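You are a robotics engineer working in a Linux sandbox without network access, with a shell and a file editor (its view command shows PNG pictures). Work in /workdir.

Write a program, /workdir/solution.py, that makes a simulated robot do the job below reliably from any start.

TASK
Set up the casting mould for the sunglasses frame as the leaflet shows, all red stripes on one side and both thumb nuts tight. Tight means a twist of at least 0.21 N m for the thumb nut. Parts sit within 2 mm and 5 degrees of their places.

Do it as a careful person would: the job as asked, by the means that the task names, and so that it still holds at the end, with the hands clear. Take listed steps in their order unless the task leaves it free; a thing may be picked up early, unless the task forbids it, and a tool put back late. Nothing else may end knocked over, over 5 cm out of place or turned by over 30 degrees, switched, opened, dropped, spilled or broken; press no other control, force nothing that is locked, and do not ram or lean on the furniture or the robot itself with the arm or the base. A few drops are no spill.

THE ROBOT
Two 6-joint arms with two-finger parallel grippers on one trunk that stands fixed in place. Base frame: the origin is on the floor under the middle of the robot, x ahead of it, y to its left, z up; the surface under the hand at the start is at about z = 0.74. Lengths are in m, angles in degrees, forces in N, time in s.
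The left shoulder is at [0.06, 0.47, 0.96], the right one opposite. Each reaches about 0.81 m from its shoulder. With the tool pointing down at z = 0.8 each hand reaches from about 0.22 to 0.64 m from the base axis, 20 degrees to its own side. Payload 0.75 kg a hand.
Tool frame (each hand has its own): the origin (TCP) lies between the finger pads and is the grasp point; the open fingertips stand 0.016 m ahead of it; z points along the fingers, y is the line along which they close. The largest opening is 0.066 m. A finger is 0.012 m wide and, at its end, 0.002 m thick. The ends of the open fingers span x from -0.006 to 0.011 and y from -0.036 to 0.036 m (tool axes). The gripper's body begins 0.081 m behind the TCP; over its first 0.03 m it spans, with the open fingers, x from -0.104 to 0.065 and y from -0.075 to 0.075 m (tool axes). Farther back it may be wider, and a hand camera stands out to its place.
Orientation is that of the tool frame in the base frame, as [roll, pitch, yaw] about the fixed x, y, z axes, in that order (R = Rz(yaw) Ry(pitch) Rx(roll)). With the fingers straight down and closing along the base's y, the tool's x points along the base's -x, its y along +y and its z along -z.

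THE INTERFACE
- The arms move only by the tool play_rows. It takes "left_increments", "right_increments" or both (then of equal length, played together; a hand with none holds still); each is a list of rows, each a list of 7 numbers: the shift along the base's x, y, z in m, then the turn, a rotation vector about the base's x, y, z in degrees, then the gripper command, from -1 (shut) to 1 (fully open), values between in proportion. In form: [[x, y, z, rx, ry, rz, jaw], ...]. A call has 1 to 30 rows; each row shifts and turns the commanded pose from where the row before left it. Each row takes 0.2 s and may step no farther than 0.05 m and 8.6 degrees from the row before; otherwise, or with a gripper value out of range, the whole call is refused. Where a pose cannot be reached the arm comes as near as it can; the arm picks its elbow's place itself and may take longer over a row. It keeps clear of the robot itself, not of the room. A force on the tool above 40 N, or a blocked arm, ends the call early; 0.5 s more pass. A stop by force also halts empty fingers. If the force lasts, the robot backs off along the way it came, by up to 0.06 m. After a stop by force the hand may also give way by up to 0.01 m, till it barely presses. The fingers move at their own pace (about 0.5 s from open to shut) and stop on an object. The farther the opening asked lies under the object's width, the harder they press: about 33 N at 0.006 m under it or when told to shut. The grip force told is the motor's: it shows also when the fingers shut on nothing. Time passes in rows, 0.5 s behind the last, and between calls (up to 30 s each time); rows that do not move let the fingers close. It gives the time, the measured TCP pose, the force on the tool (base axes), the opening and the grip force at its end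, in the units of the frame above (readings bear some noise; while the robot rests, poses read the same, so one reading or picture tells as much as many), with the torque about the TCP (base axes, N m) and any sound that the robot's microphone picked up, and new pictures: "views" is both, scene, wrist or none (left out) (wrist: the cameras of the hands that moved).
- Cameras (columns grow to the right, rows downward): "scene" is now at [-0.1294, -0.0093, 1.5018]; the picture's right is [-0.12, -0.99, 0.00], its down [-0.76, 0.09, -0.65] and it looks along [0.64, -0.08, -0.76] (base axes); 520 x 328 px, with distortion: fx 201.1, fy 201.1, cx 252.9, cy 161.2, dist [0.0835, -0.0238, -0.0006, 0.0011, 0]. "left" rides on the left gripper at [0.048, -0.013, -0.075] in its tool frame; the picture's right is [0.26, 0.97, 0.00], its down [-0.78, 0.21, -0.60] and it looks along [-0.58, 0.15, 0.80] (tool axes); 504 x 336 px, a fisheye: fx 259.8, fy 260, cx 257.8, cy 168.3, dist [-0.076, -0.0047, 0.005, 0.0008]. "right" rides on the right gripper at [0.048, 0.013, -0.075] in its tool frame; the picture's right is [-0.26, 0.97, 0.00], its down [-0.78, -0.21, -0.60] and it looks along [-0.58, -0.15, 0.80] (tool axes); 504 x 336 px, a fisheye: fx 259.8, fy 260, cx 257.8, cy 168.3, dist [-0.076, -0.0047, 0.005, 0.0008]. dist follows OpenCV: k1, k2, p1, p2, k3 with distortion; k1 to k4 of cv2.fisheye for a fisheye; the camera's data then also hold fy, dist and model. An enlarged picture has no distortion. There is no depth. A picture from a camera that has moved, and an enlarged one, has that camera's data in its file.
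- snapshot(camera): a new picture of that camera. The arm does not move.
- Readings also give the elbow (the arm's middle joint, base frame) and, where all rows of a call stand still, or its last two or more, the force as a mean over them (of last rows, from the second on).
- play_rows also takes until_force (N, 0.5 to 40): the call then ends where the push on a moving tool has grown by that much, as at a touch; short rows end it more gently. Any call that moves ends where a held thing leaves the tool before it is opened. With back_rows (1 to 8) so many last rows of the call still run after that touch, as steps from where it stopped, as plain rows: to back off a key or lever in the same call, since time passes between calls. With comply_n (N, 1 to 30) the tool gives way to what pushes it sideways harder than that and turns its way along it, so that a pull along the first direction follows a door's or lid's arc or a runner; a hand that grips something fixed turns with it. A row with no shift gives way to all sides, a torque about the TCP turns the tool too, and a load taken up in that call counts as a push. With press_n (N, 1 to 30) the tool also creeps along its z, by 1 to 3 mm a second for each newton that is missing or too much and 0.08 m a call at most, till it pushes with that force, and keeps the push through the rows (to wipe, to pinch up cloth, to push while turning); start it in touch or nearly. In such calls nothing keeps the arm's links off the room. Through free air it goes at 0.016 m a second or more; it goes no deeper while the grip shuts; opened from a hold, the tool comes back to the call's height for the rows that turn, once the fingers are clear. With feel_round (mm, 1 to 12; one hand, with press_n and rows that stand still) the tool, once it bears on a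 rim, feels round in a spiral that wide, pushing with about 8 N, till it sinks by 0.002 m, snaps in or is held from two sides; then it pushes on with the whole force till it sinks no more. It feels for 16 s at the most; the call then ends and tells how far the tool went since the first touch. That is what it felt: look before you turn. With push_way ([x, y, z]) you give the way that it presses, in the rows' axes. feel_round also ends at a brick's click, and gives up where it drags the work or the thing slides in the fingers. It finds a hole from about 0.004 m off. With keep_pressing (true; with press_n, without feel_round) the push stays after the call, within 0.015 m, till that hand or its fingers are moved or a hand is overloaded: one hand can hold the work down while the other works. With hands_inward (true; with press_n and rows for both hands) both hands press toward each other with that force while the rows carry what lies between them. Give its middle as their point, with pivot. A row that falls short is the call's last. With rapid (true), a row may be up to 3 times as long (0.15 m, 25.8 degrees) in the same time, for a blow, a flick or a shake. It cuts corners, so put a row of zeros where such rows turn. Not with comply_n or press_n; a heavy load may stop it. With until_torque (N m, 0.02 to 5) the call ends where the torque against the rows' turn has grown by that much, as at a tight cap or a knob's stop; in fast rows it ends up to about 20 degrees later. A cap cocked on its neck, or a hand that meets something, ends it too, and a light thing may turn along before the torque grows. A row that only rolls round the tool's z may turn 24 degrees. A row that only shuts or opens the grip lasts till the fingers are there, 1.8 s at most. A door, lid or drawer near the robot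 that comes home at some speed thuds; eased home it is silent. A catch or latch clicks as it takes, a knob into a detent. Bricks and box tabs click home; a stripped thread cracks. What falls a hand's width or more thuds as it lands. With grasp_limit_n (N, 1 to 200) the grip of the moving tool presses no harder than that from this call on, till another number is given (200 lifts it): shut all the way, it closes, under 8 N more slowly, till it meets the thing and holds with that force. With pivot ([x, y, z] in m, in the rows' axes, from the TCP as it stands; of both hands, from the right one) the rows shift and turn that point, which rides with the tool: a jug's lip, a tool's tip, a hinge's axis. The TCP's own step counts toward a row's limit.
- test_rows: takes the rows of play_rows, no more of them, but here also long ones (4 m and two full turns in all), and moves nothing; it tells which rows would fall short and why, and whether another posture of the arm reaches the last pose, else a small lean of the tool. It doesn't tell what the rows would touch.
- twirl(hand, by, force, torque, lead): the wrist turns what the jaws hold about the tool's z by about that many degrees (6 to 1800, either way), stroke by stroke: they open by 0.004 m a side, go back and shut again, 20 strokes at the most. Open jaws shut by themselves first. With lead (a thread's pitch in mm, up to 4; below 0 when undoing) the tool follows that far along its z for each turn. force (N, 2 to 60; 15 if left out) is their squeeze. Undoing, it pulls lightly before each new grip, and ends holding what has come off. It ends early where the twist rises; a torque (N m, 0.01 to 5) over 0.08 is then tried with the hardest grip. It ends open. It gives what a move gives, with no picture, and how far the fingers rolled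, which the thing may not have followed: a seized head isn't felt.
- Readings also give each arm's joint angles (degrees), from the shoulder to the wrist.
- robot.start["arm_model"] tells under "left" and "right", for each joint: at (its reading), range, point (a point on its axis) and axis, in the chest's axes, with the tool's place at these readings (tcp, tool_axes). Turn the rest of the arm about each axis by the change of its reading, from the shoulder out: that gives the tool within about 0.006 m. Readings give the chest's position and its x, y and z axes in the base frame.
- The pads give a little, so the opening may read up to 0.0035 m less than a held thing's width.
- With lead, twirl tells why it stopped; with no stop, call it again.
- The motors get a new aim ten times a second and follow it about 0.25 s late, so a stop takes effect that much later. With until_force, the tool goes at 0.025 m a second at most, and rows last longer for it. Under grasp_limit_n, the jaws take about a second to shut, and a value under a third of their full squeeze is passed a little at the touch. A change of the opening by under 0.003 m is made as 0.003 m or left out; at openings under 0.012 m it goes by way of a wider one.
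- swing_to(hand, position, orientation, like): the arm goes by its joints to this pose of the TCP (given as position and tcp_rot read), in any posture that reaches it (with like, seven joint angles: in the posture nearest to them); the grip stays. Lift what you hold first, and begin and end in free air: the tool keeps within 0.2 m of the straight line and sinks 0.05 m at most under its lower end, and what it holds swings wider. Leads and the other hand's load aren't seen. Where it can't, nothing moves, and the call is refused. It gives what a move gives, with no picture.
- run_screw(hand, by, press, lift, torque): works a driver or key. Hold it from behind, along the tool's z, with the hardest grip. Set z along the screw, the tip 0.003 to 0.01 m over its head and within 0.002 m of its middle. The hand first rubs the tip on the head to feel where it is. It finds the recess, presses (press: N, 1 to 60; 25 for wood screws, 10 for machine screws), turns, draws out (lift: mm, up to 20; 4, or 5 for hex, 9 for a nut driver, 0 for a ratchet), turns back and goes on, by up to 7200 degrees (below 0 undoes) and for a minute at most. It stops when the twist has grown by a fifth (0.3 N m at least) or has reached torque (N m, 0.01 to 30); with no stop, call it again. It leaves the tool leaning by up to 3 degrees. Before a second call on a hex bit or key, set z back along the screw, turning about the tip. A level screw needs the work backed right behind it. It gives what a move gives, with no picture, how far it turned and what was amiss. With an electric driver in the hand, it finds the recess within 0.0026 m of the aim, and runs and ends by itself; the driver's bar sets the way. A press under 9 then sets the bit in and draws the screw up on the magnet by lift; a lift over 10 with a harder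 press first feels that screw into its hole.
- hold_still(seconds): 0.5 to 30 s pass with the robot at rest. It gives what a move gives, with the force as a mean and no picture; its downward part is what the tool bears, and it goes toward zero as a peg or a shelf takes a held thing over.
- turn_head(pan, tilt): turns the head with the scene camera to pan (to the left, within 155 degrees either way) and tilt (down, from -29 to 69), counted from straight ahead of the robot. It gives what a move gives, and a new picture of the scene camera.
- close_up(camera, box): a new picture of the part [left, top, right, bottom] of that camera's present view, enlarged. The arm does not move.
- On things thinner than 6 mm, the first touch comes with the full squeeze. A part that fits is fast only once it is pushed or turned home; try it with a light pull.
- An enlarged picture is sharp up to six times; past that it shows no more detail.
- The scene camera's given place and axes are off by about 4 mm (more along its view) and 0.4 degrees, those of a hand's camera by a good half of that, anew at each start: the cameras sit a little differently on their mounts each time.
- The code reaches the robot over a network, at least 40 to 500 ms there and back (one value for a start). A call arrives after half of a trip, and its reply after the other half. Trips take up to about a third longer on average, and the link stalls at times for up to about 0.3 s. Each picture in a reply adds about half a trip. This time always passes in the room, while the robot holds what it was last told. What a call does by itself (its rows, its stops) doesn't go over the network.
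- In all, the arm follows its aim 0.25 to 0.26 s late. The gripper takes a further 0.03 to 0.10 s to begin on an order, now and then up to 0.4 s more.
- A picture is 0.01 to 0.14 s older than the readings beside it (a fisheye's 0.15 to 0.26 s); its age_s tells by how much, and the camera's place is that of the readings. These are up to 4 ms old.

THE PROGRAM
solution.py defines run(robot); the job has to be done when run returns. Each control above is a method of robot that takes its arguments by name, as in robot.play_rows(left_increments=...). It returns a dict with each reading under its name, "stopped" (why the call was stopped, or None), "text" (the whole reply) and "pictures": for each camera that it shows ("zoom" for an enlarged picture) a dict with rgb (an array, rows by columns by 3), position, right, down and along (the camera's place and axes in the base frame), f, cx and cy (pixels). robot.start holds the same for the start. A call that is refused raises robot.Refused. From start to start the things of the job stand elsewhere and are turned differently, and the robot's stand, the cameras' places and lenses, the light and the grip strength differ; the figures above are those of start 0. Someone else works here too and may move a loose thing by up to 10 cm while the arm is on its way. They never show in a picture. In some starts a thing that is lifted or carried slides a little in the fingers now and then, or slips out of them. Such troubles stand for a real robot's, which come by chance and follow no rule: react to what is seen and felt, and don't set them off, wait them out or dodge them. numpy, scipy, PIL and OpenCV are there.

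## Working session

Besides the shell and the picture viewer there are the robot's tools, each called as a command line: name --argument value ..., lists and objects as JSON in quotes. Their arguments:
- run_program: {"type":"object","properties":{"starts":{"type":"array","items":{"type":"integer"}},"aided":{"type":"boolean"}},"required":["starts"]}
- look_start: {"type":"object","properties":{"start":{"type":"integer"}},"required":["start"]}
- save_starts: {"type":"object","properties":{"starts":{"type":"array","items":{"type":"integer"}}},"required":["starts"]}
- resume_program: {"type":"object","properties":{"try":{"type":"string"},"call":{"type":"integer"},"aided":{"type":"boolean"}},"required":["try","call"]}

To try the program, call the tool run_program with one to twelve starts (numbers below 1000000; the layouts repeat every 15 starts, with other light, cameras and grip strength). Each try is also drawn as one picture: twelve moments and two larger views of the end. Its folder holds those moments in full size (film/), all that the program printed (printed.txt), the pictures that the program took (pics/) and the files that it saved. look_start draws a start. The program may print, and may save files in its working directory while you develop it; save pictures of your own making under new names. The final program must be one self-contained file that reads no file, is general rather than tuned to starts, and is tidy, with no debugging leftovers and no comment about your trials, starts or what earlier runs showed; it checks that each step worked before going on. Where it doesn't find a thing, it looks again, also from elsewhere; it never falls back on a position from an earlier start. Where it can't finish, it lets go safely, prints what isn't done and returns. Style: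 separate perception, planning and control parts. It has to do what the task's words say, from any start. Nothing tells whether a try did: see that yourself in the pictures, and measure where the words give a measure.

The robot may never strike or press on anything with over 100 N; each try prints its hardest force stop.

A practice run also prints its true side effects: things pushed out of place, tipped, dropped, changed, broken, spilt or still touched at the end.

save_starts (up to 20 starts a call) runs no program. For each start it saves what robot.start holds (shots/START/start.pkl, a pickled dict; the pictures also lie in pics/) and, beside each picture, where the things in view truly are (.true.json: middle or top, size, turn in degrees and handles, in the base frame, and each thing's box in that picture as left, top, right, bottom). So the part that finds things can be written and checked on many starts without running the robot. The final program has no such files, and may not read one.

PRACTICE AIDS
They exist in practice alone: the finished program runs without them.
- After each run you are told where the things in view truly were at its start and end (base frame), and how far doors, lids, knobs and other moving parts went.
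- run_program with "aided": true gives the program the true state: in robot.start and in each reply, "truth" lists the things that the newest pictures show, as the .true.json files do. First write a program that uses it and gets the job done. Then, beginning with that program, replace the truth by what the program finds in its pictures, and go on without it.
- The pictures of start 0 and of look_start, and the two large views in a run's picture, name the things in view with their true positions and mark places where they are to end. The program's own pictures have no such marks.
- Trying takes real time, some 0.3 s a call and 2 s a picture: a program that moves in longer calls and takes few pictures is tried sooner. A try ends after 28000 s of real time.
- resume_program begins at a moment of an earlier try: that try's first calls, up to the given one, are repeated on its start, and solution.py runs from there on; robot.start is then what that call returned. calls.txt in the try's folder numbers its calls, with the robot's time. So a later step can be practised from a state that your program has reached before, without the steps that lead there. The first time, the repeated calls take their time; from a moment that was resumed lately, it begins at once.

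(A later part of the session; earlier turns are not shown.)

```bash
cd /workdir && cat src/a_base.py src/b_solid.py src/c_parts.py
```

```text
"""Sets up the casting mould for the sunglasses frame, in the order of its leaflet.

The file has five parts: geometry and models, perception, planning, control and the job.
Poses are 4 x 4 matrices in the base frame, in metres. Shapes are drawn in millimetres.
"""
import functools
import itertools

import cv2
import numpy as np
from scipy import ndimage
from scipy.sparse.csgraph import dijkstra
from scipy.spatial import ConvexHull
from scipy.spatial.transform import Rotation

MM = 1e-3
DEG = np.pi / 180
TABLE = 0.74
UP = np.array([0.0, 0.0, 1.0])
SIDES = ("right", "left")
OPEN = 0.066


class Trouble(Exception):
    """A step did not work as planned."""


# ======================================================================================
# Geometry and models
# ======================================================================================

def unit(v):
    return v / (np.linalg.norm(v, axis=-1, keepdims=True) + 1e-12)


def rot_x(a):
    c, s = np.cos(a), np.sin(a)
    return np.array([[1, 0, 0], [0, c, -s], [0, s, c]])


def rot_y(a):
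    c, s = np.cos(a), np.sin(a)
    return np.array([[c, 0, s], [0, 1, 0], [-s, 0, c]])


def rot_z(a):
    c, s = np.cos(a), np.sin(a)
    return np.array([[c, -s, 0], [s, c, 0], [0, 0, 1]])


def rotation(vector):
    return cv2.Rodrigues(np.asarray(vector, float))[0]


def rotation_vector(matrix):
    return Rotation.from_matrix(matrix).as_rotvec()


def frame(axes=None, place=(0, 0, 0)):
    pose = np.eye(4)
    if axes is not None:
        pose[:3, :3] = axes
    pose[:3, 3] = place
    return pose


def flat_frame(x, y, z, yaw):
    return frame(rot_z(yaw), (x, y, z))


def inverse(pose):
    return frame(pose[:3, :3].T, -pose[:3, :3].T @ pose[:3, 3])


def apply(pose, points):
    """Points carried by a pose, or by each of a stack of poses."""
    if pose.ndim > 2:
        return points @ pose[:, :3, :3].transpose(0, 2, 1) + pose[:, None, :3, 3]
    return points @ pose[:3, :3].T + pose[:3, 3]


def shifted(pose, shift):
    pose = pose.copy()
    pose[..., :3, 3] += shift
    return pose


def raised(pose, height):
    return shifted(pose, UP * height)


def from_twist(twist):
    """The pose, or stack of poses, for a shift and a rotation vector."""
    pose = np.tile(np.eye(4), twist.shape[:-1] + (1, 1))
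    pose[..., :3, :3] = Rotation.from_rotvec(twist[..., 3:]).as_matrix() if twist.ndim > 1 else rotation(twist[3:])
    pose[..., :3, 3] = twist[..., :3]
    return pose


def to_twist(pose):
    return np.r_[pose[:3, 3], rotation_vector(pose[:3, :3])]


def yaw_of(pose):
    return np.arctan2(pose[1, 0], pose[0, 0])


def wrapped(angle):
    return (angle + np.pi) % (2 * np.pi) - np.pi


def tool_axes(heading, lean, spin):
    """Fingers down, leaning their tips towards the heading, rolled about their own axis."""
    return rot_z(heading) @ rot_y(-lean) @ np.diag([-1.0, 1, -1]) @ rot_z(spin)


def between(start, goal, step):
    """Poses on the straight way from one to the other, the first left out."""
    shift, turn = goal[:3, 3] - start[:3, 3], rotation_vector(goal[:3, :3] @ start[:3, :3].T)
    count = int(max(np.linalg.norm(shift), 0.1 * np.linalg.norm(turn)) / step) + 1
    return [frame(rotation(turn * share) @ start[:3, :3], start[:3, 3] + shift * share)
            for share in np.linspace(0, 1, count + 1)[1:]]


def camera_frame(picture):
    u, _, v = np.linalg.svd(np.stack([picture["right"], picture["down"], picture["along"]], 1))
    return frame(u @ v, picture["position"])


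class ArmModel:
    """Kinematics of one arm, with the errors of its joint readings and of its camera mount."""

    UPPER, FORE, HAND = np.array([0.06, 0, 0.3]), 0.3, 0.2
    HAND_TO_TOOL = np.array([[0, 0, 1.0], [0, 1, 0], [-1, 0, 0]])
    LOW = np.array([-165, -95, 31, -165, 12, -166]) * DEG
    HIGH = np.array([165, 67, 168, 165, 119, 166]) * DEG

    def __init__(self, side, start):
        self.side = side
        self.shoulder = np.array([0.06, 0.47 if side == "left" else -0.47, 0.96])
        tool = frame(np.array(start["arm_model"][side]["tool_axes"]).T, start[side + "_position"])
        tool[:3, :3] = rotation(rotation_vector(tool[:3, :3]))
        self.given_mount = inverse(tool) @ camera_frame(start["pictures"][side])
        self.seen_mount = self.given_mount
        self.errors = np.zeros(12)

    @property
    def mount(self):
        return self.seen_mount @ from_twist(self.errors[6:])

    def chain(self, q):
        """A point on each joint's axis, the axes, and the tool's pose."""
        upper = rot_z(q[0]) @ rot_y(q[1])
        elbow = self.shoulder + upper @ self.UPPER
        fore = upper @ rot_y(q[2] - np.pi / 2) @ rot_x(q[3])
        wrist = elbow + self.FORE * fore[:, 0]
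        hand = fore @ rot_y(q[4]) @ rot_x(q[5])
        points = np.array([self.shoulder, self.shoulder, elbow, wrist, wrist, wrist])
        axes = np.array([UP, upper[:, 1], upper[:, 1], fore[:, 0], fore[:, 1], hand[:, 0]])
        return points, axes, frame(hand @ self.HAND_TO_TOOL, wrist + self.HAND * hand[:, 0])

    def forward(self, q):
        return self.chain(q)[2]

    def backward(self, pose):
        """Joint angles for a pose or a stack of them; beyond its reach the arm is taken as stretched out."""
        x, y, z = np.moveaxis(pose[..., :3, 3] - self.HAND * pose[..., :3, 2] - self.shoulder, -1, 0)
        upper, bend = np.linalg.norm(self.UPPER), np.arctan2(self.UPPER[0], self.UPPER[2])
        span = np.clip(np.sqrt(x * x + y * y + z * z), 0.01, upper + self.FORE - 1e-9)
        at_shoulder = np.arccos((upper ** 2 + span ** 2 - self.FORE ** 2) / (2 * upper * span))
        at_elbow = np.arccos((upper ** 2 + self.FORE ** 2 - span ** 2) / (2 * upper * self.FORE))
        q0 = np.arctan2(y, x)
        q1 = np.pi / 2 - np.arctan2(z, np.hypot(x, y)) - at_shoulder - bend
        q2 = np.pi - at_elbow + bend
        c, s, level, drop = np.cos(q0), np.sin(q0), np.sin(q1 + q2), -np.cos(q1 + q2)
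        fore = np.array([[c * level, s * level, -drop], [-s, c, 0 * c], [c * drop, s * drop, level]])
        m = np.moveaxis(fore, (0, 1), (-2, -1)) @ pose[..., :3, :3] @ self.HAND_TO_TOOL.T
        return np.stack([q0, q1, q2, np.arctan2(m[..., 1, 0], -m[..., 2, 0]), np.arccos(np.clip(m[..., 0, 0], -1, 1)),
                         np.arctan2(m[..., 0, 1], m[..., 0, 2])], -1)

    def load(self, q):
        """The torque of the arm's own weight on each joint."""
        points, axes, tool = self.chain(q)
        shoulder, elbow, wrist = points[1:4]
        weights = ((7.7, shoulder + 0.68 * (elbow - shoulder)), (7.2, elbow + 0.63 * (wrist - elbow)),
                   (8.0, wrist + 0.105 * tool[:3, 2]))
        borne = np.array([[1, 1, 0, 0, 0, 0], [1, 1, 1, 0, 0, 0], [1, 1, 1, 1, 1, 1]])
        return sum(on * weight * (np.cross(UP, place - points) * axes).sum(1)
                   for on, (weight, place) in zip(borne, weights))

    def true_pose(self, q):
        return self.forward(q + self.errors[:6])

    def joints_for(self, pose):
        """The readings at which the tool truly has this pose."""
        return self.backward(pose) - self.errors[:6]

    def leeway(self, q):
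        """How far inside their limits the joints are."""
        return np.minimum(q - self.LOW, self.HIGH - q)

    def reaches(self, pose):
        return self.leeway(self.joints_for(pose)).min(-1) > 0

    def joints_at(self, picture):
        return self.backward(camera_frame(picture) @ inverse(self.given_mount))


def circle(radius, x=0, y=0, corners=32):
    angles = (np.arange(corners) + 0.5) * 2 * np.pi / corners
    radius = radius * (1 + (np.pi / corners) ** 2 / 4)
    return np.c_[x + radius * np.cos(angles), y + radius * np.sin(angles)]


def rounded(outline, radius):
    """An anticlockwise convex outline with its corners rounded off."""
    core = grown(np.asarray(outline, float), -radius)
    way = np.roll(core, -1, 0) - core
    after = np.arctan2(-way[:, 0], way[:, 1])
    before = np.roll(after, 1)
    angles = before[:, None] + wrapped(after - before)[:, None] * np.linspace(0, 1, 5)
    return (core[:, None] + radius * np.dstack([np.cos(angles), np.sin(angles)])).reshape(-1, 2)


def box(length, width, radius=0, x=0, y=0):
    outline = np.array([[1, 1], [-1, 1], [-1, -1], [1, -1]]) * [length / 2, width / 2] + [x, y]
    return rounded(outline, radius) if radius else outline


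def grown(outline, by):
    way = unit(np.roll(outline, -1, 0) - outline)
    after = np.c_[way[:, 1], -way[:, 0]]
    before = np.roll(after, 1, 0)
    return outline + by * (after + before) / (1 + (after * before).sum(1))[:, None]


class Solid:
    """A shape made of convex pieces, with sample points on its edges and on its faces."""

    def __init__(self, spacing):
        self.spacing = spacing
        self.pieces, self.edge_sets, self.stripe = [], [], None

    def add_edges(self, a, b, face_a, face_b, ring):
        steps = np.linalg.norm(b - a, axis=1) / self.spacing
        counts = (np.diff(np.round(np.r_[0, np.cumsum(steps)])) if ring else np.round(steps)).astype(int)
        edge = np.repeat(np.arange(len(a)), counts)
        rank = np.arange(len(edge)) - (np.cumsum(counts) - counts)[edge]
        points = a[edge] + (b - a)[edge] * ((rank + 0.5) / counts[edge])[:, None]
        self.edge_sets.append((points * MM, unit(b - a)[edge], face_a[edge], face_b[edge]))

    def loft(self, rings, hollow=False, stands=False):
        """A piece through outlines at rising heights, or the mouth of a hole."""
        a = np.array([np.c_[outline, np.full(len(outline), z)] for outline, z in rings])
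        b = np.roll(a, -1, 1)
        walls = unit(np.cross((b - a)[:-1] + (b - a)[1:], a[1:] - a[:-1])) * (-1 if hollow else 1)
        top = np.tile(UP, (1, a.shape[1], 1))
        faces = np.concatenate([top if stands else -top, walls, top])
        for k in range(hollow, len(a)):
            self.add_edges(a[k], b[k], faces[k], faces[k + 1], True)
        if not hollow:
            for k, wall in enumerate(walls):
                self.add_edges(a[k], a[k + 1], np.roll(wall, 1, 0), wall, False)
            self.pieces.append(a.reshape(-1, 3) * MM)
        return self

    def prism(self, outline, low, high, top=0, bottom=0):
        rings = [(grown(outline, -bottom), low)] if bottom else []
        rings += [(outline, low + bottom), (outline, high - top)]
        return self.loft(rings + ([(grown(outline, -top), high)] if top else []))

    def turned(self, profile, x=0, y=0, stands=False):
        return self.loft([(circle(radius, x, y), z) for radius, z in profile], stands=stands)

    def hole(self, outline, z, chamfer=0):
        rings = [(outline, z - chamfer - 1), (outline, z - chamfer)]
        return self.loft(rings + ([(grown(outline, chamfer), z)] if chamfer else []), hollow=True)

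    def plate(self, outline, low, high):
        """A piece through an outline in the x-z plane."""
        self.pieces.append(np.array([(x, y, z) for x, z in outline for y in (low, high)]) * MM)
        return self

    def mark(self, points):
        """The red stripe, painted on a flat face."""
        self.stripe = points.mean(0) * MM
        facing = np.tile(unit(np.cross(points[1] - points[0], points[2] - points[1])), (len(points), 1))
        self.add_edges(points, np.roll(points, -1, 0), facing, facing / 2, True)
        return self

    def finish(self):
        self.points, self.ways, self.face_a, self.face_b = map(np.concatenate, zip(*self.edge_sets))
        self.sharp = (self.face_a * self.face_b).sum(1) < 0.87
        hulls = [ConvexHull(piece) for piece in self.pieces]
        self.planes = [np.unique(hull.equations.round(6), axis=0) for hull in hulls]
        self.corners = np.concatenate([piece[hull.vertices] for piece, hull in zip(self.pieces, hulls)])
        self.middle = (self.corners.min(0) + self.corners.max(0)) / 2
        self.radius = np.linalg.norm(self.corners - self.middle, axis=1).max()
        self.boxes = np.array([(piece.min(0), piece.max(0)) for piece in self.pieces])
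        self.cloud = self.points[np.unique(np.round(self.points / (1.5 * MM)), axis=0, return_index=True)[1]]
        return self

    def seen_edges(self, eye):
        """Which edge points show from this place: the outline and the sharp edges."""
        view = eye - self.points
        a, b = (self.face_a * view).sum(1) > 0, (self.face_b * view).sum(1) > 0
        seen = np.flatnonzero((a ^ b) | (a & b & self.sharp))
        return seen[~self.hides(self.points[seen], eye)] if len(self.pieces) > 1 else seen

    def hides(self, points, eye, margin=-0.25 * MM):
        """Which of the points lie behind the shape, grown by the margin."""
        hidden = np.zeros(len(points), bool)
        rays = unit(points - eye)
        offset = self.middle - eye
        near = np.flatnonzero(offset @ offset - (rays @ offset) ** 2 < (self.radius + 2 * abs(margin)) ** 2)
        for planes in self.planes if len(near) else ():
            at_point = points[near] @ planes[:, :3].T + planes[:, 3] - margin
            drop = at_point - (planes[:, :3] @ eye + planes[:, 3] - margin)
            crossing = at_point / np.where(np.abs(drop) < 1e-12, -1e-12, drop)
            enter = np.where(drop >= 1e-12, crossing, 0).max(1).clip(0)
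            leave = np.where(drop < 1e-12, crossing, 1).min(1).clip(max=1)
            hidden[near] |= enter < leave
        return hidden

    def distance(self, points, limit):
        """A lower bound of the points' distance from the shape, up to the limit; below zero inside it."""
        for planes, (low, high) in zip(self.planes, self.boxes):
            near = points[((points > low - max(limit, 0)) & (points < high + max(limit, 0))).all(1)]
            if len(near):
                limit = min(limit, (near @ planes[:, :3].T + planes[:, 3]).max(1).min())
        return limit


class Kind:
    """A sort of part: its shape, the turns that leave it alike, and where the fingertips may pinch it.

    A pinch is a point in the part, the bearing of the line along which the fingers close, and the width there.
    `entry` is how far the part travels from the mouth of its place to its seat, and `slip` how much of that
    it may go by itself. `lies` holds the other ways in which it rests, as turns about its x and y axes.
    """

    def __init__(self, name, colour, solid, pinches, entry, slip, folds=1, flips=False, lies=(), rolls=(0,)):
        self.name, self.colour, self.solid, self.pinches, self.rolls = name, colour, solid.finish(), pinches, rolls
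        self.entry, self.slip, self.round, self.large = entry * MM, slip * MM, folds > 2, solid.radius > 0.05
        rests = [rot_x(about_x * DEG) @ rot_y(about_y * DEG) for about_x, about_y in ((0, 0), *lies)]
        self.rests = np.array([frame(axes, -(axes @ solid.middle) * [1, 1, 0] - UP * (solid.corners @ axes[2]).min()) for axes in rests])
        self.height = solid.corners[:, 2].max()
        self.turns = np.array([frame(rot_z(2 * np.pi * k / folds)) for k in range(folds)])
        self.alike = np.r_[self.turns, frame(rot_y(np.pi), UP * self.height) @ self.turns] if flips else self.turns


class Thing:
    """A body in the room."""

    def __init__(self, solid, pose, kind=None):
        self.solid, self.pose, self.kind = solid, pose, kind

    @property
    def body(self):
        return self.solid, self.pose

    @property
    def middle(self):
        return apply(self.pose, self.solid.middle)


ROUND = 24
STUD, STUD_TOP = 97, 70
BOARD, BLOCKS = 12 * MM, 19 * MM
LENS = np.array([(24, 17), (23.4, 18.4), (22.1, 19), (-23.5, 19), (-24.8, 18.4), (-25.4, 17), (-25.3, 9.8), (-24, 1.3),
                 (-18.8, -12.9), (-16.1, -15.5), (-9.8, -18.3), (-6.1, -19), (6, -19), (9.4, -18.5), (16.4, -15.8),
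                 (18.9, -13.2), (20.2, -10.4), (23.6, 1.9), (24, 5.1)])
NOSE = rounded([(4.5, 10), (-4.5, 10), (-9, -10), (9, -10)], 2)


def mirrored(outline, side):
    return (outline * [side, 1])[::side]


def pin_shape(radius, height, chamfer):
    return Solid(0.7).prism(circle(radius), 0, height, chamfer, chamfer)


def lens_kind(colour, side):
    solid = Solid(1).prism(mirrored(LENS, side), 0, 22, 1.2, 1.2).hole(circle(4.5), 22, 1.2)
    pinches = [((0, 0, 14), 90, 38), ((0, 0, 16.5), 90, 38), ((-0.7 * side, 10, 14), 0, 49.4)]
    return Kind(colour + " lens core", colour, solid, pinches, 16, 1.5, lies=[(-90, 0), ON_HEAD])


def plate_shape(height, chamfer, level, gap, rim):
    """What the cavity plate and the cover share: the stripe, the holes for studs and pins, the places of the cores."""
    solid = Solid(1.2).prism(box(224, 60, 5), 0, height, top=chamfer)
    for side in (-1, 1):
        solid.hole(circle(4.65, STUD * side), height, chamfer).hole(circle(3.35, 82 * side, -20 * side), height, chamfer)
        solid.hole(mirrored(grown(LENS, gap) + [35, 0], side), level, rim)
        solid.hole(box(6 + 2 * gap, 10 + 2 * gap, 0, 68 * side, 11), level, rim)
    solid.hole(grown(NOSE, gap) + [0, -9], level, rim)
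    return solid.mark(np.insert(box(60, 5.2, 0, 30, height / 2), 1, -30, axis=1))


def cavity_shape():
    solid = plate_shape(14, 0.4, 9, 0.35, 0)
    return solid.hole(circle(4.45, -35), 4).hole(circle(4.45, 35), 4)


def cover_shape():
    solid = plate_shape(12, 0.6, 12, 0.75, 0.6).hole(circle(4.35, 0, 18), 12, 0.6)
    return solid.hole(circle(3.45, -68, -17), 12, 0.6).hole(circle(3.45, 68, -17), 12, 0.6)


def bar_shape():
    solid = Solid(1.2).prism(box(220, 18, 3), 0, 8, top=0.6)
    return solid.hole(circle(4.65, -STUD), 8, 0.6).hole(circle(4.65, STUD), 8, 0.6)


def bolster_shape():
    solid = Solid(1.2).prism(box(248, 90, 6), 0, 14, top=0.5)
    for side in (-1, 1):
        solid.turned([(3.95, 14), (3.95, STUD_TOP - 1.8), (3, STUD_TOP)], STUD * side, stands=True)
        solid.hole(circle(4.15, 35 * side), 14, 0.5)
    return solid.mark(np.c_[box(60, 6, 0, 30, -38), np.full(4, 14)]).finish()


def board_shape():
    return Solid(3).prism(box(250, 250), 0, 12).finish()


def on_axis(width, *heights):
    return [((0, 0, z), 0, width) for z in heights]


ON_SIDE, ON_HEAD = (0, 90), (0, 180)
CORE_PIN = Kind("core pin", "steel", pin_shape(4, 28, 1.2), on_axis(8, 19, 22), 8, 1, ROUND, True, [ON_SIDE])
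GUIDE_PIN = Kind("guide pin", "black", pin_shape(3, 22, 1), on_axis(6, 15, 17.5), 10, 1, ROUND, True, [ON_SIDE])
BLUE_CORE, YELLOW_CORE = lens_kind("blue", -1), lens_kind("yellow", 1)
INSERT = Kind("hinge insert", "brass", Solid(0.7).prism(box(6, 10), 0, 22, 1, 1),
              [((0, 0, z), bearing, width) for z in (15, 17.5) for bearing, width in ((0, 6), (90, 10))],
              10, 1.5, 2, True, [ON_SIDE, (90, 0)])
NOSE_CORE = Kind("nose core", "orange", Solid(0.8).prism(NOSE, 0, 22, 1.2, 1.2),
                 [pinch for z in (15, 17.5) for pinch in (((0, 0, z), 90, 20), ((0, -3, z), 0, 15))],
                 10, 1.5, 1, True, [(90, 0), (-90, 0)])
CAVITY = Kind("cavity plate", "grey", cavity_shape(), [((0, 0, z), 90, 60) for z in (6, 8)], 56, 2)
COVER = Kind("cover plate", "teal", cover_shape(), [((0, 0, z), 90, 60) for z in (5, 7)], 42, 2)
BAR = Kind("clamp bar", "black", bar_shape(), [((0, 0, z), 90, 18) for z in (3, 4.5)], 30, 3, rolls=(0, -10, 10, -20, 20))
WASHER = Kind("washer", "steel", Solid(0.7).prism(circle(10), 0, 5, 0.3, 0.3).hole(circle(4.35), 5, 1), on_axis(20, 1.3, 2.3),
              22, 4, ROUND)
NUT = Kind("thumb nut", "brass", Solid(0.8).prism(circle(8.5), 0, 5).prism(circle(13.85), 5, 15).hole(circle(4.35), 15),
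           on_axis(28, 8, 10), 8, 0, ROUND, lies=[ON_SIDE, ON_HEAD])
FUNNEL = Kind("funnel", "red", Solid(1).prism(circle(4), 0, 7, bottom=0.8).prism(circle(6.9), 7, 18)
              .turned([(6.9, 18), (16.9, 33.6), (16.9, 45)]).hole(circle(13.9), 45), on_axis(34, 37, 39.5),
              7, 0, ROUND, lies=[(0, 70), ON_HEAD])
RISER = Kind("riser", "white", Solid(0.8).prism(circle(3.1), 0, 7, bottom=0.6).prism(circle(6), 7, 45).hole(circle(2.95), 45),
             on_axis(12, 27, 35, 40), 7, 0, ROUND, lies=[ON_SIDE, ON_HEAD])

# The leaflet: each part's kind and its place on the bolster, with x to the right and y to the back.
LEAFLET = [(CORE_PIN, 35, 0, 6), (CORE_PIN, -35, 0, 6), (CAVITY, 0, 0, 14), (BLUE_CORE, -35, 0, 18), (YELLOW_CORE, 35, 0, 18),
           (INSERT, -68, 11, 18), (INSERT, 68, 11, 18), (NOSE_CORE, 0, -9, 18), (GUIDE_PIN, -82, 20, 18), (GUIDE_PIN, 82, -20, 18),
           (COVER, 0, 0, 28), (BAR, 0, 0, 40), (WASHER, -STUD, 0, 48), (WASHER, STUD, 0, 48), (NUT, -STUD, 0, 53), (NUT, STUD, 0, 53),
           (FUNNEL, 0, 18, 33), (RISER, -68, -17, 33), (RISER, 68, -17, 33)]


def finger_ring(back, front, inner, outer, z):
    return box(front - back, outer - inner, 0, (front + back) / 2, (inner + outer) / 2), z


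FINGERTIP = Solid(0.8).loft([finger_ring(-20.2, 19.3, 5.4, 24.6, -36), finger_ring(-0.9, 9.2, 0, 1.4, 16)]).finish()
FINGER = (Solid(3).loft([finger_ring(-20.2, 19.3, 5.4, 24.6, -36), finger_ring(-0.9, 9.2, 0, 1.4, 16)])
          .loft([finger_ring(-22, 22, 7, 28, -78), finger_ring(-30, 30, 6.8, 29, -54), finger_ring(-25, 28, 6, 28, -42),
                 finger_ring(-20.2, 19.3, 5.4, 24.6, -36)]).finish())
RAIL = Solid(5).prism(box(50, 154, 0, -5), -102, -78).finish()
PALM = (Solid(5).prism(box(58, 162, 0, -5), -106, -74).prism(box(70, 62, 0, -6), -220, -106)
        .plate([(20, -84), (45, -74), (57, -70), (68, -81), (60, -96), (20, -96)], -25, 25)
        .plate([(-104, -93), (-120, -117), (-75, -142), (-40, -140), (-40, -117)], -28, 28).finish())
FOREARM = Solid(10).prism(box(90, 90), -20, 330).finish()
PINCH = np.array([4, 0, 15.5]) * MM


def hand_bodies(tool, width, palm=RAIL, finger=FINGER):
    """The fingers and the body behind them."""
    fingers = [(finger, tool @ frame(np.diag([1, side, 1]), (0, side * width / 2, 0))) for side in (1, -1)]
    return fingers + [(palm, tool)] * bool(palm)

# Colours as redness, blueness and brightness counted from the table's, each with how far it may stray.
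COLOURS = {"table": ((0, 0, -0.2), (0.03, 0.04, 0.35)), "wood": ((0.28, -0.21, 0.1), (0.07, 0.1, 0.5)),
           "grey": ((0.13, 0.1, 0.2), (0.045, 0.07, 0.4)), "teal": ((-0.65, -0.05, -0.2), (0.25, 0.15, 0.6)),
           "black": ((0.1, 0.05, -1.6), (0.25, 0.25, 0.45)), "red": ((1.2, -0.1, -0.2), (0.35, 0.2, 0.8))}


def likeness(tints, colour):
    """From 0 to 1. Where the picture is burnt out, a colour looks less red than it is."""
    middle, spread = np.float32(COLOURS[colour])
    off = (tints[..., :3] - middle) / spread
    burnt = tints[..., 3]
    off[..., 0] = np.maximum(off[..., 0], off[..., 0] * (1 - 0.6 * burnt))
    return (1 - burnt * (colour == "table")) / (1 + (off ** 2).sum(-1) ** 2 / 9)
```

```bash
cd /workdir && cat src/d_vision.py src/e_survey.py
```

```text
# ======================================================================================
# Perception
# ======================================================================================

class Picture:
    """One picture with its lens, its camera's pose and whatever of the hand stands in it."""

    def __init__(self, data, pose, blockers=()):
        self.data, self.pose, self.blockers = data, pose, list(blockers)
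        self.rgb = cv2.GaussianBlur(data["rgb"].astype(np.float32), (0, 0), 0.7)
        self.size = np.array(self.rgb.shape[1::-1])
        self.focal = np.array([data["f"], data.get("fy", data["f"])])
        self.centre = np.array([data["cx"], data["cy"]])

    @property
    def eye(self):
        return self.pose[:3, 3]

    def tints(self):
        """Redness, blueness and brightness, as logarithms, and whether the red is burnt out."""
        logs, burnt = np.log(self.rgb + 8), np.clip((self.rgb[..., 0] - 244) / 8, 0, 1)
        return np.dstack([logs[..., 0] - logs[..., 1], logs[..., 2] - logs[..., 1], logs.mean(2), burnt])

    def grain(self):
        """The direction of the edges, as a doubled angle, weighted by how clear they are."""
        across, down = (cv2.Sobel(self.rgb, cv2.CV_32F, *order, scale=1 / 8) for order in ((1, 0), (0, 1)))
        doubled = np.dstack([(across ** 2 - down ** 2).sum(2), 2 * (across * down).sum(2)])
        return doubled / ((across ** 2 + down ** 2).sum(2, keepdims=True) + 25)

    def pixels(self, points):
        local = (points - self.eye) @ self.pose[:3, :3]
        xy, z = local[..., :2], local[..., 2:]
        k = self.data.get("dist")
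        if self.data.get("model") == "fisheye":
            r = np.linalg.norm(xy, axis=-1, keepdims=True) + 1e-12
            angle = np.minimum(np.arctan2(r, z), 1.5)
            xy = xy / r * angle * np.polyval([k[3], k[2], k[1], k[0], 1], angle ** 2)
        else:
            xy = xy / np.maximum(z, 1e-4)
            if k is not None:
                r2 = np.minimum((xy ** 2).sum(-1, keepdims=True), 3.0)
                xy = (xy * (np.polyval([k[4], k[1], k[0], 1], r2) + 2 * (xy @ [k[3], k[2]])[..., None])
                      + r2 * [k[3], k[2]])
        return self.centre + self.focal * xy

    def inside(self, pixels, border=3):
        return ((pixels > border) & (pixels < self.size - 1 - border)).all(-1)

    def blocked(self, points, others=()):
        """Which points are hidden by the hand or by other bodies."""
        hidden = np.zeros(len(points), bool)
        for bodies, margin in ((self.blockers, 1.2 * MM), (others, -0.25 * MM)):
            for solid, pose in bodies:
                back = inverse(pose)
                hidden |= solid.hides(apply(back, points), apply(back, self.eye), margin)
        return hidden

    def sample(self, image, pixels):
        flat = pixels.reshape(-1, 2).astype(np.float32)
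        padded = np.resize(flat, (len(flat) // 1024 + 1, 1024, 2))
        values = cv2.remap(image, padded, None, cv2.INTER_LINEAR, borderMode=cv2.BORDER_REPLICATE)
        return values.reshape(-1, *image.shape[2:])[:len(flat)].reshape(pixels.shape[:-1] + image.shape[2:])

    def edge_points(self, bodies, others=(), apart=0.0):
        """The bodies' edge points that show, with their pixels and their normals in the picture."""
        points, ways = [], []
        for k, (solid, pose) in enumerate(bodies):
            eye = apply(inverse(pose), self.eye)
            seen = solid.seen_edges(eye)
            pitch = solid.spacing * MM * self.focal[0] / np.linalg.norm(eye - solid.middle)
            seen = seen[::max(1, int(apart / pitch))]
            world = apply(pose, solid.points[seen])
            keep = np.flatnonzero(self.inside(self.pixels(world)))
            keep = keep[~self.blocked(world[keep], [*bodies[:k], *bodies[k + 1:], *others])]
            points.append(world[keep])
            ways.append(solid.ways[seen[keep]] @ pose[:3, :3].T)
        points = np.concatenate(points)
        pixels = self.pixels(points)
        along = unit(self.pixels(points + 1e-4 * np.concatenate(ways)) - pixels)
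        return points, pixels, along[:, ::-1] * [-1, 1]

    def steps_across(self, pixels, normals, reach):
        """The steps in colour along each normal: how far off each one lies and how strong it is."""
        ticks = np.arange(-reach - 2, reach + 3)
        lines = pixels[:, None] + ticks[:, None] * normals[:, None]
        aside = normals[:, None, ::-1] * [-1, 1]
        profile = self.sample(self.rgb, np.stack([lines - aside, lines, lines + aside])).mean(0)
        slope = np.linalg.norm(profile[:, 2:] - profile[:, :-2], axis=-1) / 2
        before, at, after = slope[:, :-2], slope[:, 1:-1], slope[:, 2:]
        peak = (at >= before) & (at > after) & (at > 1.5)
        offsets = ticks[2:-2] + 0.5 * (before - after) / np.minimum(before - 2 * at + after, -1e-6)
        return offsets * peak, np.minimum(at, 12) * peak


class Match:
    """How a body lies on the edges in pictures: the motion that brought it there and how well it fits."""

    def __init__(self, motion, information, support, count):
        self.motion, self.information, self.support, self.count = motion, information, support, count


def align(pictures, bodies, anchor, spread, reaches, others=(), local=np.eye(4)):
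    """The rigid motion of the bodies, from a first guess on, that lays their edges on those in the pictures.

    `spread` is how far they may be off, along and about the axes of `anchor`.
    `reaches` are the distances in pixels within which edges are sought, round by round.
    """
    prior = np.diag(1 / np.square(spread))
    for reach in reaches:
        now = anchor @ local
        moved = [(solid, now @ inverse(anchor) @ pose) for solid, pose in bodies]
        rows = []
        for picture in pictures:
            points, pixels, normals = picture.edge_points(moved, others, apart=max(3, reach / 2))
            if len(points):
                probes = picture.pixels(points[:, None] + 1e-5 * now[:3, :3].T) - pixels[:, None]
                slide = (probes * normals[:, None]).sum(-1) / 1e-5
                turn = np.cross(apply(inverse(now), points), slide)
                rows.append((np.c_[slide, turn], *picture.steps_across(pixels, normals, reach)))
        if not rows:
            return Match(np.eye(4), np.zeros((6, 6)), 0.0, 0)
        jacobian, offsets, strengths = map(np.concatenate, zip(*rows))
        step = np.zeros(6)
        for sigma in np.geomspace(reach / 1.5, max(reach / 6, 0.7), 7):
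            weights = strengths * np.exp(-0.5 * ((offsets - (jacobian @ step)[:, None]) / sigma) ** 2)
            total = weights.sum(1)
            targets, trust = (weights * offsets).sum(1) / (total + 1e-9), total / (total + 2)
            weighted = jacobian.T * trust / (4 * sigma ** 2)
            information = weighted @ jacobian
            step = np.linalg.solve(information + prior, weighted @ targets - prior @ to_twist(local))
        local = local @ from_twist(step)
    return Match(anchor @ local @ inverse(anchor), information, trust.mean(), len(trust))


def distinct(twists, merit, apart, count):
    """The best few twists that lie apart from each other."""
    chosen = []
    while len(chosen) < count and np.isfinite(merit).any():
        chosen.append(twists[merit.argmax()])
        merit = np.where((np.abs(twists - chosen[-1]) < apart).all(1), -np.inf, merit)
    return np.array(chosen)


def scan(picture, bodies, anchor, spread, others):
    """A few rough guesses at the bodies' motion, from a random search over the whole spread."""
    points, pixels, normals = picture.edge_points(bodies, others, apart=5)
    if len(points) < 8:
        return []
    some = np.linspace(0, len(points) - 1, min(len(points), 160)).astype(int)
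    points, doubled = apply(inverse(anchor), points[some]), normals[some] @ [1, 1j]
    doubled = np.c_[(doubled ** 2).real, (doubled ** 2).imag]
    levers = np.abs(picture.pixels(apply(anchor @ from_twist(np.diag(spread)), points)) - pixels[some]).mean((1, 2))
    chance = np.random.default_rng(0)
    twists, blur = chance.normal(size=(1500, 6)) * spread, max(levers.max() / 3, 1.5)
    while True:
        grain = picture.sample(cv2.GaussianBlur(picture.grain, (0, 0), blur), picture.pixels(apply(anchor @ from_twist(twists), points)))
        merit = (grain * doubled).sum(2).mean(1)
        step = spread * np.minimum(blur / (levers + 1e-9), 0.6)
        best = distinct(twists, merit * np.exp(-0.01 * ((twists / spread) ** 2).sum(1)), spread * 2 * blur / (levers + 1e-9), 6)
        if blur < 2.2:
            return list(from_twist(best[:4]))
        twists, blur = np.r_[best, np.repeat(best, 120, 0) + chance.normal(size=(120 * len(best), 6)) * step], blur / 2


def fit(pictures, bodies, anchor, spread, others=()):
    """The best match of the bodies within the spread; the first picture guides the search."""
    guesses = [np.eye(4)] + scan(pictures[0], bodies, anchor, spread, others)
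    matches = [align(pictures, bodies, anchor, spread, (9, 5, 3), others, guess) for guess in guesses]
    most = max(match.count for match in matches) + 1
    return max(matches, key=lambda match: match.support * (match.count / most) ** 0.3
               - 0.002 * np.sum((to_twist(inverse(anchor) @ match.motion @ anchor) / spread) ** 2))


class Sighting:
    """Where a fixed body was seen to lie in a camera's frame, and how sure that is."""

    def __init__(self, camera, joints, target, picture, anchor, match):
        self.camera, self.joints, self.target = camera, joints, target
        self.anchor = inverse(target.pose) @ anchor
        self.seen = inverse(picture.pose) @ match.motion @ anchor
        loose = np.diag([1 / 0.05 ** 2] * 3 + [1 / 0.3 ** 2] * 3)
        scatter = np.diag([(0.2 * MM) ** 2] * 3 + [(0.08 * DEG) ** 2] * 3)
        self.whiten = np.linalg.inv(np.linalg.cholesky(np.linalg.inv(match.information + loose) + scatter))


class Calibration:
    """Finds the errors of the joint readings and camera mounts, and the places of the fixed bodies."""

    ARM_SPREAD = np.r_[np.array([1.2, 1.2, 1.2, 3, 3, 3]) * DEG, [0.6 * MM] * 3, [0.25 * DEG] * 3]
    HEAD_SPREAD = np.r_[[6 * MM] * 3, [0.5 * DEG] * 3]

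    def __init__(self, models):
        self.models = models
        self.head_errors = np.zeros(6)
        self.sightings = []

    def camera_pose(self, camera, joints):
        """The true pose of a hand's camera at these joint readings, or of the head's at this given pose."""
        if camera == "scene":
            return joints @ from_twist(self.head_errors)
        return self.models[camera].true_pose(joints) @ self.models[camera].mount

    def misfit(self, sighting):
        expected = inverse(self.camera_pose(sighting.camera, sighting.joints)) @ sighting.target.pose
        return sighting.whiten @ to_twist(inverse(sighting.seen) @ expected @ sighting.anchor)

    def find_mount(self, picture, width):
        """Sets a hand's camera on its mount by where it sees the fingertips."""
        model = self.models[picture.camera]
        match = align([Picture(picture.data, model.given_mount)], hand_bodies(np.eye(4), width, None, FINGERTIP),
                      frame(None, PINCH), np.r_[[4 * MM] * 3, [0.05 * DEG] * 3], (16, 10, 6, 3))
        return (inverse(match.motion) @ model.given_mount)[:3, 3]

    def sight(self, picture, targets, others, doubt):
        """Notes where the picture shows the fixed bodies; its camera may be off by the doubt."""
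        picture.pose = self.camera_pose(picture.camera, picture.joints)
        bodies = [thing.body for thing in targets + others]
        picture.pose = inverse(fit([picture], bodies, picture.pose, np.repeat([0.15 * doubt, doubt], 3)).motion) @ picture.pose
        for target in targets:
            anchor = raised(target.pose, 13 * MM)
            match = align([picture], [target.body], anchor, np.repeat([5 * MM, DEG], 3), (4, 2),
                          [thing.body for thing in targets + others if thing is not target])
            if match.count > 40 and match.support > 0.5:
                self.sightings.append(Sighting(picture.camera, picture.joints, target, picture, anchor, match))

    def solve(self):
        targets = list(dict.fromkeys(sighting.target for sighting in self.sightings))
        spread = np.r_[self.ARM_SPREAD, self.ARM_SPREAD, self.HEAD_SPREAD]
        state = np.r_[self.models["right"].errors, self.models["left"].errors, self.head_errors,
                      [v for target in targets for v in (*target.pose[:2, 3], yaw_of(target.pose))]]
        columns = {"right": range(12), "left": range(12, 24), "scene": range(24, 30)}

        def adopt(x):
            self.models["right"].errors, self.models["left"].errors = x[:12], x[12:24]
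            self.head_errors = x[24:30]
            for target, (px, py, yaw) in zip(targets, x[30:].reshape(-1, 3)):
                target.pose = flat_frame(px, py, target.pose[2, 3], yaw)

        jacobians = np.zeros((len(self.sightings), 6, len(state)))
        for turn in range(6):
            adopt(state)
            misfits = np.array([self.misfit(sighting) for sighting in self.sightings])
            for column in range(len(state)) if turn in (0, 3) else ():
                adopt(state + 1e-6 * (np.arange(len(state)) == column))
                for k, sighting in enumerate(self.sightings):
                    if column in columns[sighting.camera] or (column - 30) // 3 == targets.index(sighting.target):
                        jacobians[k, :, column] = (self.misfit(sighting) - misfits[k]) / 1e-6
            trust = 1 / np.sqrt(1 + (misfits ** 2).sum(1) / 12) ** (0.5 if turn < 2 else 1)
            rows = np.vstack([np.concatenate(jacobians * trust[:, None, None]), np.eye(30, len(state)) / spread[:, None]])
            wanted = -np.r_[(misfits * trust[:, None]).ravel(), state[:30] / spread]
            state = state + np.linalg.lstsq(rows, wanted, rcond=None)[0]
        adopt(state)


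class Cameras:
    """Takes pictures and gives them their true camera poses."""

    def __init__(self, robot, hands, calibration):
        self.robot, self.hands, self.calibration = robot, hands, calibration
        self.latest = dict(robot.start["pictures"])

    def picture(self, camera, data):
        if camera == "scene":
            joints = camera_frame(data)
            blockers = [body for hand in self.hands.values() for body in hand_bodies(hand.pose, hand.width)]
        else:
            hand = self.hands[camera]
            joints = hand.model.joints_at(data)
            blockers = hand_bodies(hand.model.true_pose(joints), hand.width)
        picture = Picture(data, self.calibration.camera_pose(camera, joints), blockers)
        picture.camera, picture.joints = camera, joints
        return picture

    def wide(self, camera):
        self.latest[camera] = self.robot.snapshot(camera=camera)["pictures"][camera]
        return self.picture(camera, self.latest[camera])

    def close(self, camera, points, border=6):
        """An enlarged picture that holds these points."""
        if camera == "scene":
            pose = self.calibration.camera_pose(camera, camera_frame(self.latest[camera]))
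        else:
            pose = self.calibration.camera_pose(camera, self.hands[camera].q)
        lens = Picture(self.latest[camera], pose)
        pixels = lens.pixels(np.atleast_2d(points)).clip(0, lens.size)
        shape = lens.size / lens.size[0] if camera == "scene" else np.ones(2)
        half = np.minimum(max(((np.ptp(pixels, axis=0) / 2 + border) / shape).max(), 36) * shape, lens.size / 2)
        middle = np.clip((pixels.min(0) + pixels.max(0)) / 2, half, lens.size - half)
        corners = [int(round(v)) for v in (*(middle - half), *(middle + half))]
        return self.picture(camera, self.robot.close_up(camera=camera, box=corners)["pictures"]["zoom"])


class TableMap:
    """The scene picture laid flat on the table, with its tints counted from the table's own."""

    CELL, CORNER, CELLS = 2.5 * MM, np.array([0.15, -0.8]), (360, 600)

    def __init__(self, picture):
        self.picture = picture
        self.places = self.CORNER + self.CELL * np.moveaxis(np.indices(self.CELLS), 0, -1)
        tints = self.tints_at(0, 0)
        middle = tints[(np.abs(self.places - [0.55, -0.05]) < [0.2, 0.42]).all(-1)]
        counts, *bins = np.histogram2d(middle[:, 0], middle[:, 1], 100, [(-0.6, 0.6)] * 2)
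        peak = np.unravel_index(ndimage.gaussian_filter(counts, 1.5).argmax(), counts.shape)
        self.tint = np.median(middle[np.hypot(middle[:, 0] - bins[0][peak[0]], middle[:, 1] - bins[1][peak[1]]) < 0.04], axis=0)
        regions, _ = ndimage.label(ndimage.binary_opening(likeness(tints - self.tint, "table") > 0.3, iterations=2))
        self.bare = regions == np.bincount(regions[regions > 0]).argmax()
        self.top = self.covered_by(self.places[self.bare])

    def covered_by(self, points):
        """The cells within the points' convex hull."""
        cells = np.round((points[:, 1::-1] - self.CORNER[::-1]) / self.CELL).astype(np.int32)
        return cv2.fillConvexPoly(np.zeros(self.CELLS, np.uint8), cv2.convexHull(cells), 1) > 0

    def tints_at(self, height, white):
        points = np.dstack([self.places, np.full(self.CELLS, TABLE + height)])
        return self.picture.sample(self.picture.tints, self.picture.pixels(points)) - np.float32(white)

    def rectangles(self, colour, height, size, count=1):
        """The poses on the table of the patches of this colour that are most like a rectangle of this size."""
        patch = likeness(self.tints_at(height, self.tint), colour) * self.top
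        cells = np.round(np.array(size) / self.CELL).astype(int) | 1
        found, merits = [], []
        for yaw in np.arange(-180, -90 if size[0] == size[1] else 0, 2):
            turn = cv2.getRotationMatrix2D((300, 180), -yaw, 1) + [[0, 0, 50], [0, 0, 170]]
            turned = cv2.warpAffine(patch, turn, (700, 700))
            inner, outer = (cv2.boxFilter(turned, -1, (cells[::-1] + grow).tolist(), normalize=False) for grow in (0, 8))
            merit = inner / cells.prod() - (outer - inner) / ((cells + 8).prod() - cells.prod())
            for _ in range(count):
                _, best, _, spot = cv2.minMaxLoc(merit)
                cv2.circle(merit, spot, int(cells.min()), 0, -1)
                found.append([*(self.CORNER + self.CELL * (cv2.invertAffineTransform(turn) @ [*spot, 1])[::-1]), yaw * DEG])
                merits.append(best)
        merits = np.where(np.array(merits) > 0.12, merits, -np.inf)
        return [flat_frame(x, y, TABLE, yaw) for x, y, yaw in distinct(np.array(found), merits, [min(size), min(size), np.inf], count)]

    def uprights(self, bolster, things):
        """The wall at the table's right edge and the leaflet that stands behind the bolster."""
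        x, y = np.moveaxis(self.places - bolster[:2, 3], -1, 0)
        edge = self.places[self.top & (np.abs(x) < 0.1), 1].min()
        found = [Thing(Solid(20).prism(box(1000, 100, 0, 0, -50), 0, 600).finish(), flat_frame(0.5, edge, TABLE, 0))]
        covered = ~self.bare & (x > 0.06) & (x < 0.36) & (np.abs(y) < 0.45)
        for thing in things:
            covered &= ~self.covered_by(apply(thing.pose, 1.1 * thing.solid.corners))
        regions, count = ndimage.label(ndimage.binary_opening(covered, np.ones((21, 21))))
        if count:
            foot = self.places[regions == np.bincount(regions[regions > 0]).argmax()] / MM
            foot = foot[ConvexHull(foot).vertices]
            found.append(Thing(Solid(20).loft([(foot, 0), (foot + [50, 0], 320)]).finish(), frame(None, UP * TABLE)))
        return found


def lay_flat(pictures, thing, others, white):
    """Refines a large thing's place, and tells its front from its back by its edges and its stripe."""
    options = []
    for turn in (0, np.pi)[:1 + (thing.solid.stripe is not None)]:
        pose = thing.pose @ frame(rot_z(turn))
        match = fit(pictures, [(thing.solid, pose)], pose, np.r_[5 * MM, 5 * MM, 0.3 * MM, 0.05 * DEG, 0.05 * DEG, 1.5 * DEG], others)
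        pose, merit = match.motion @ pose, match.support
        if thing.solid.stripe is not None:
            stripe = apply(pose, thing.solid.stripe + np.outer(np.linspace(-20, 20, 9), [MM, 0, 0]))
            merit += np.clip(pictures[0].sample(pictures[0].tints, pictures[0].pixels(stripe))[:, 0].mean() - white[0], 0.2, 0.6)
        options.append((merit, flat_frame(*pose[:2, 3], thing.pose[2, 3], yaw_of(pose))))
    thing.pose = max(options, key=lambda option: option[0])[1]
```

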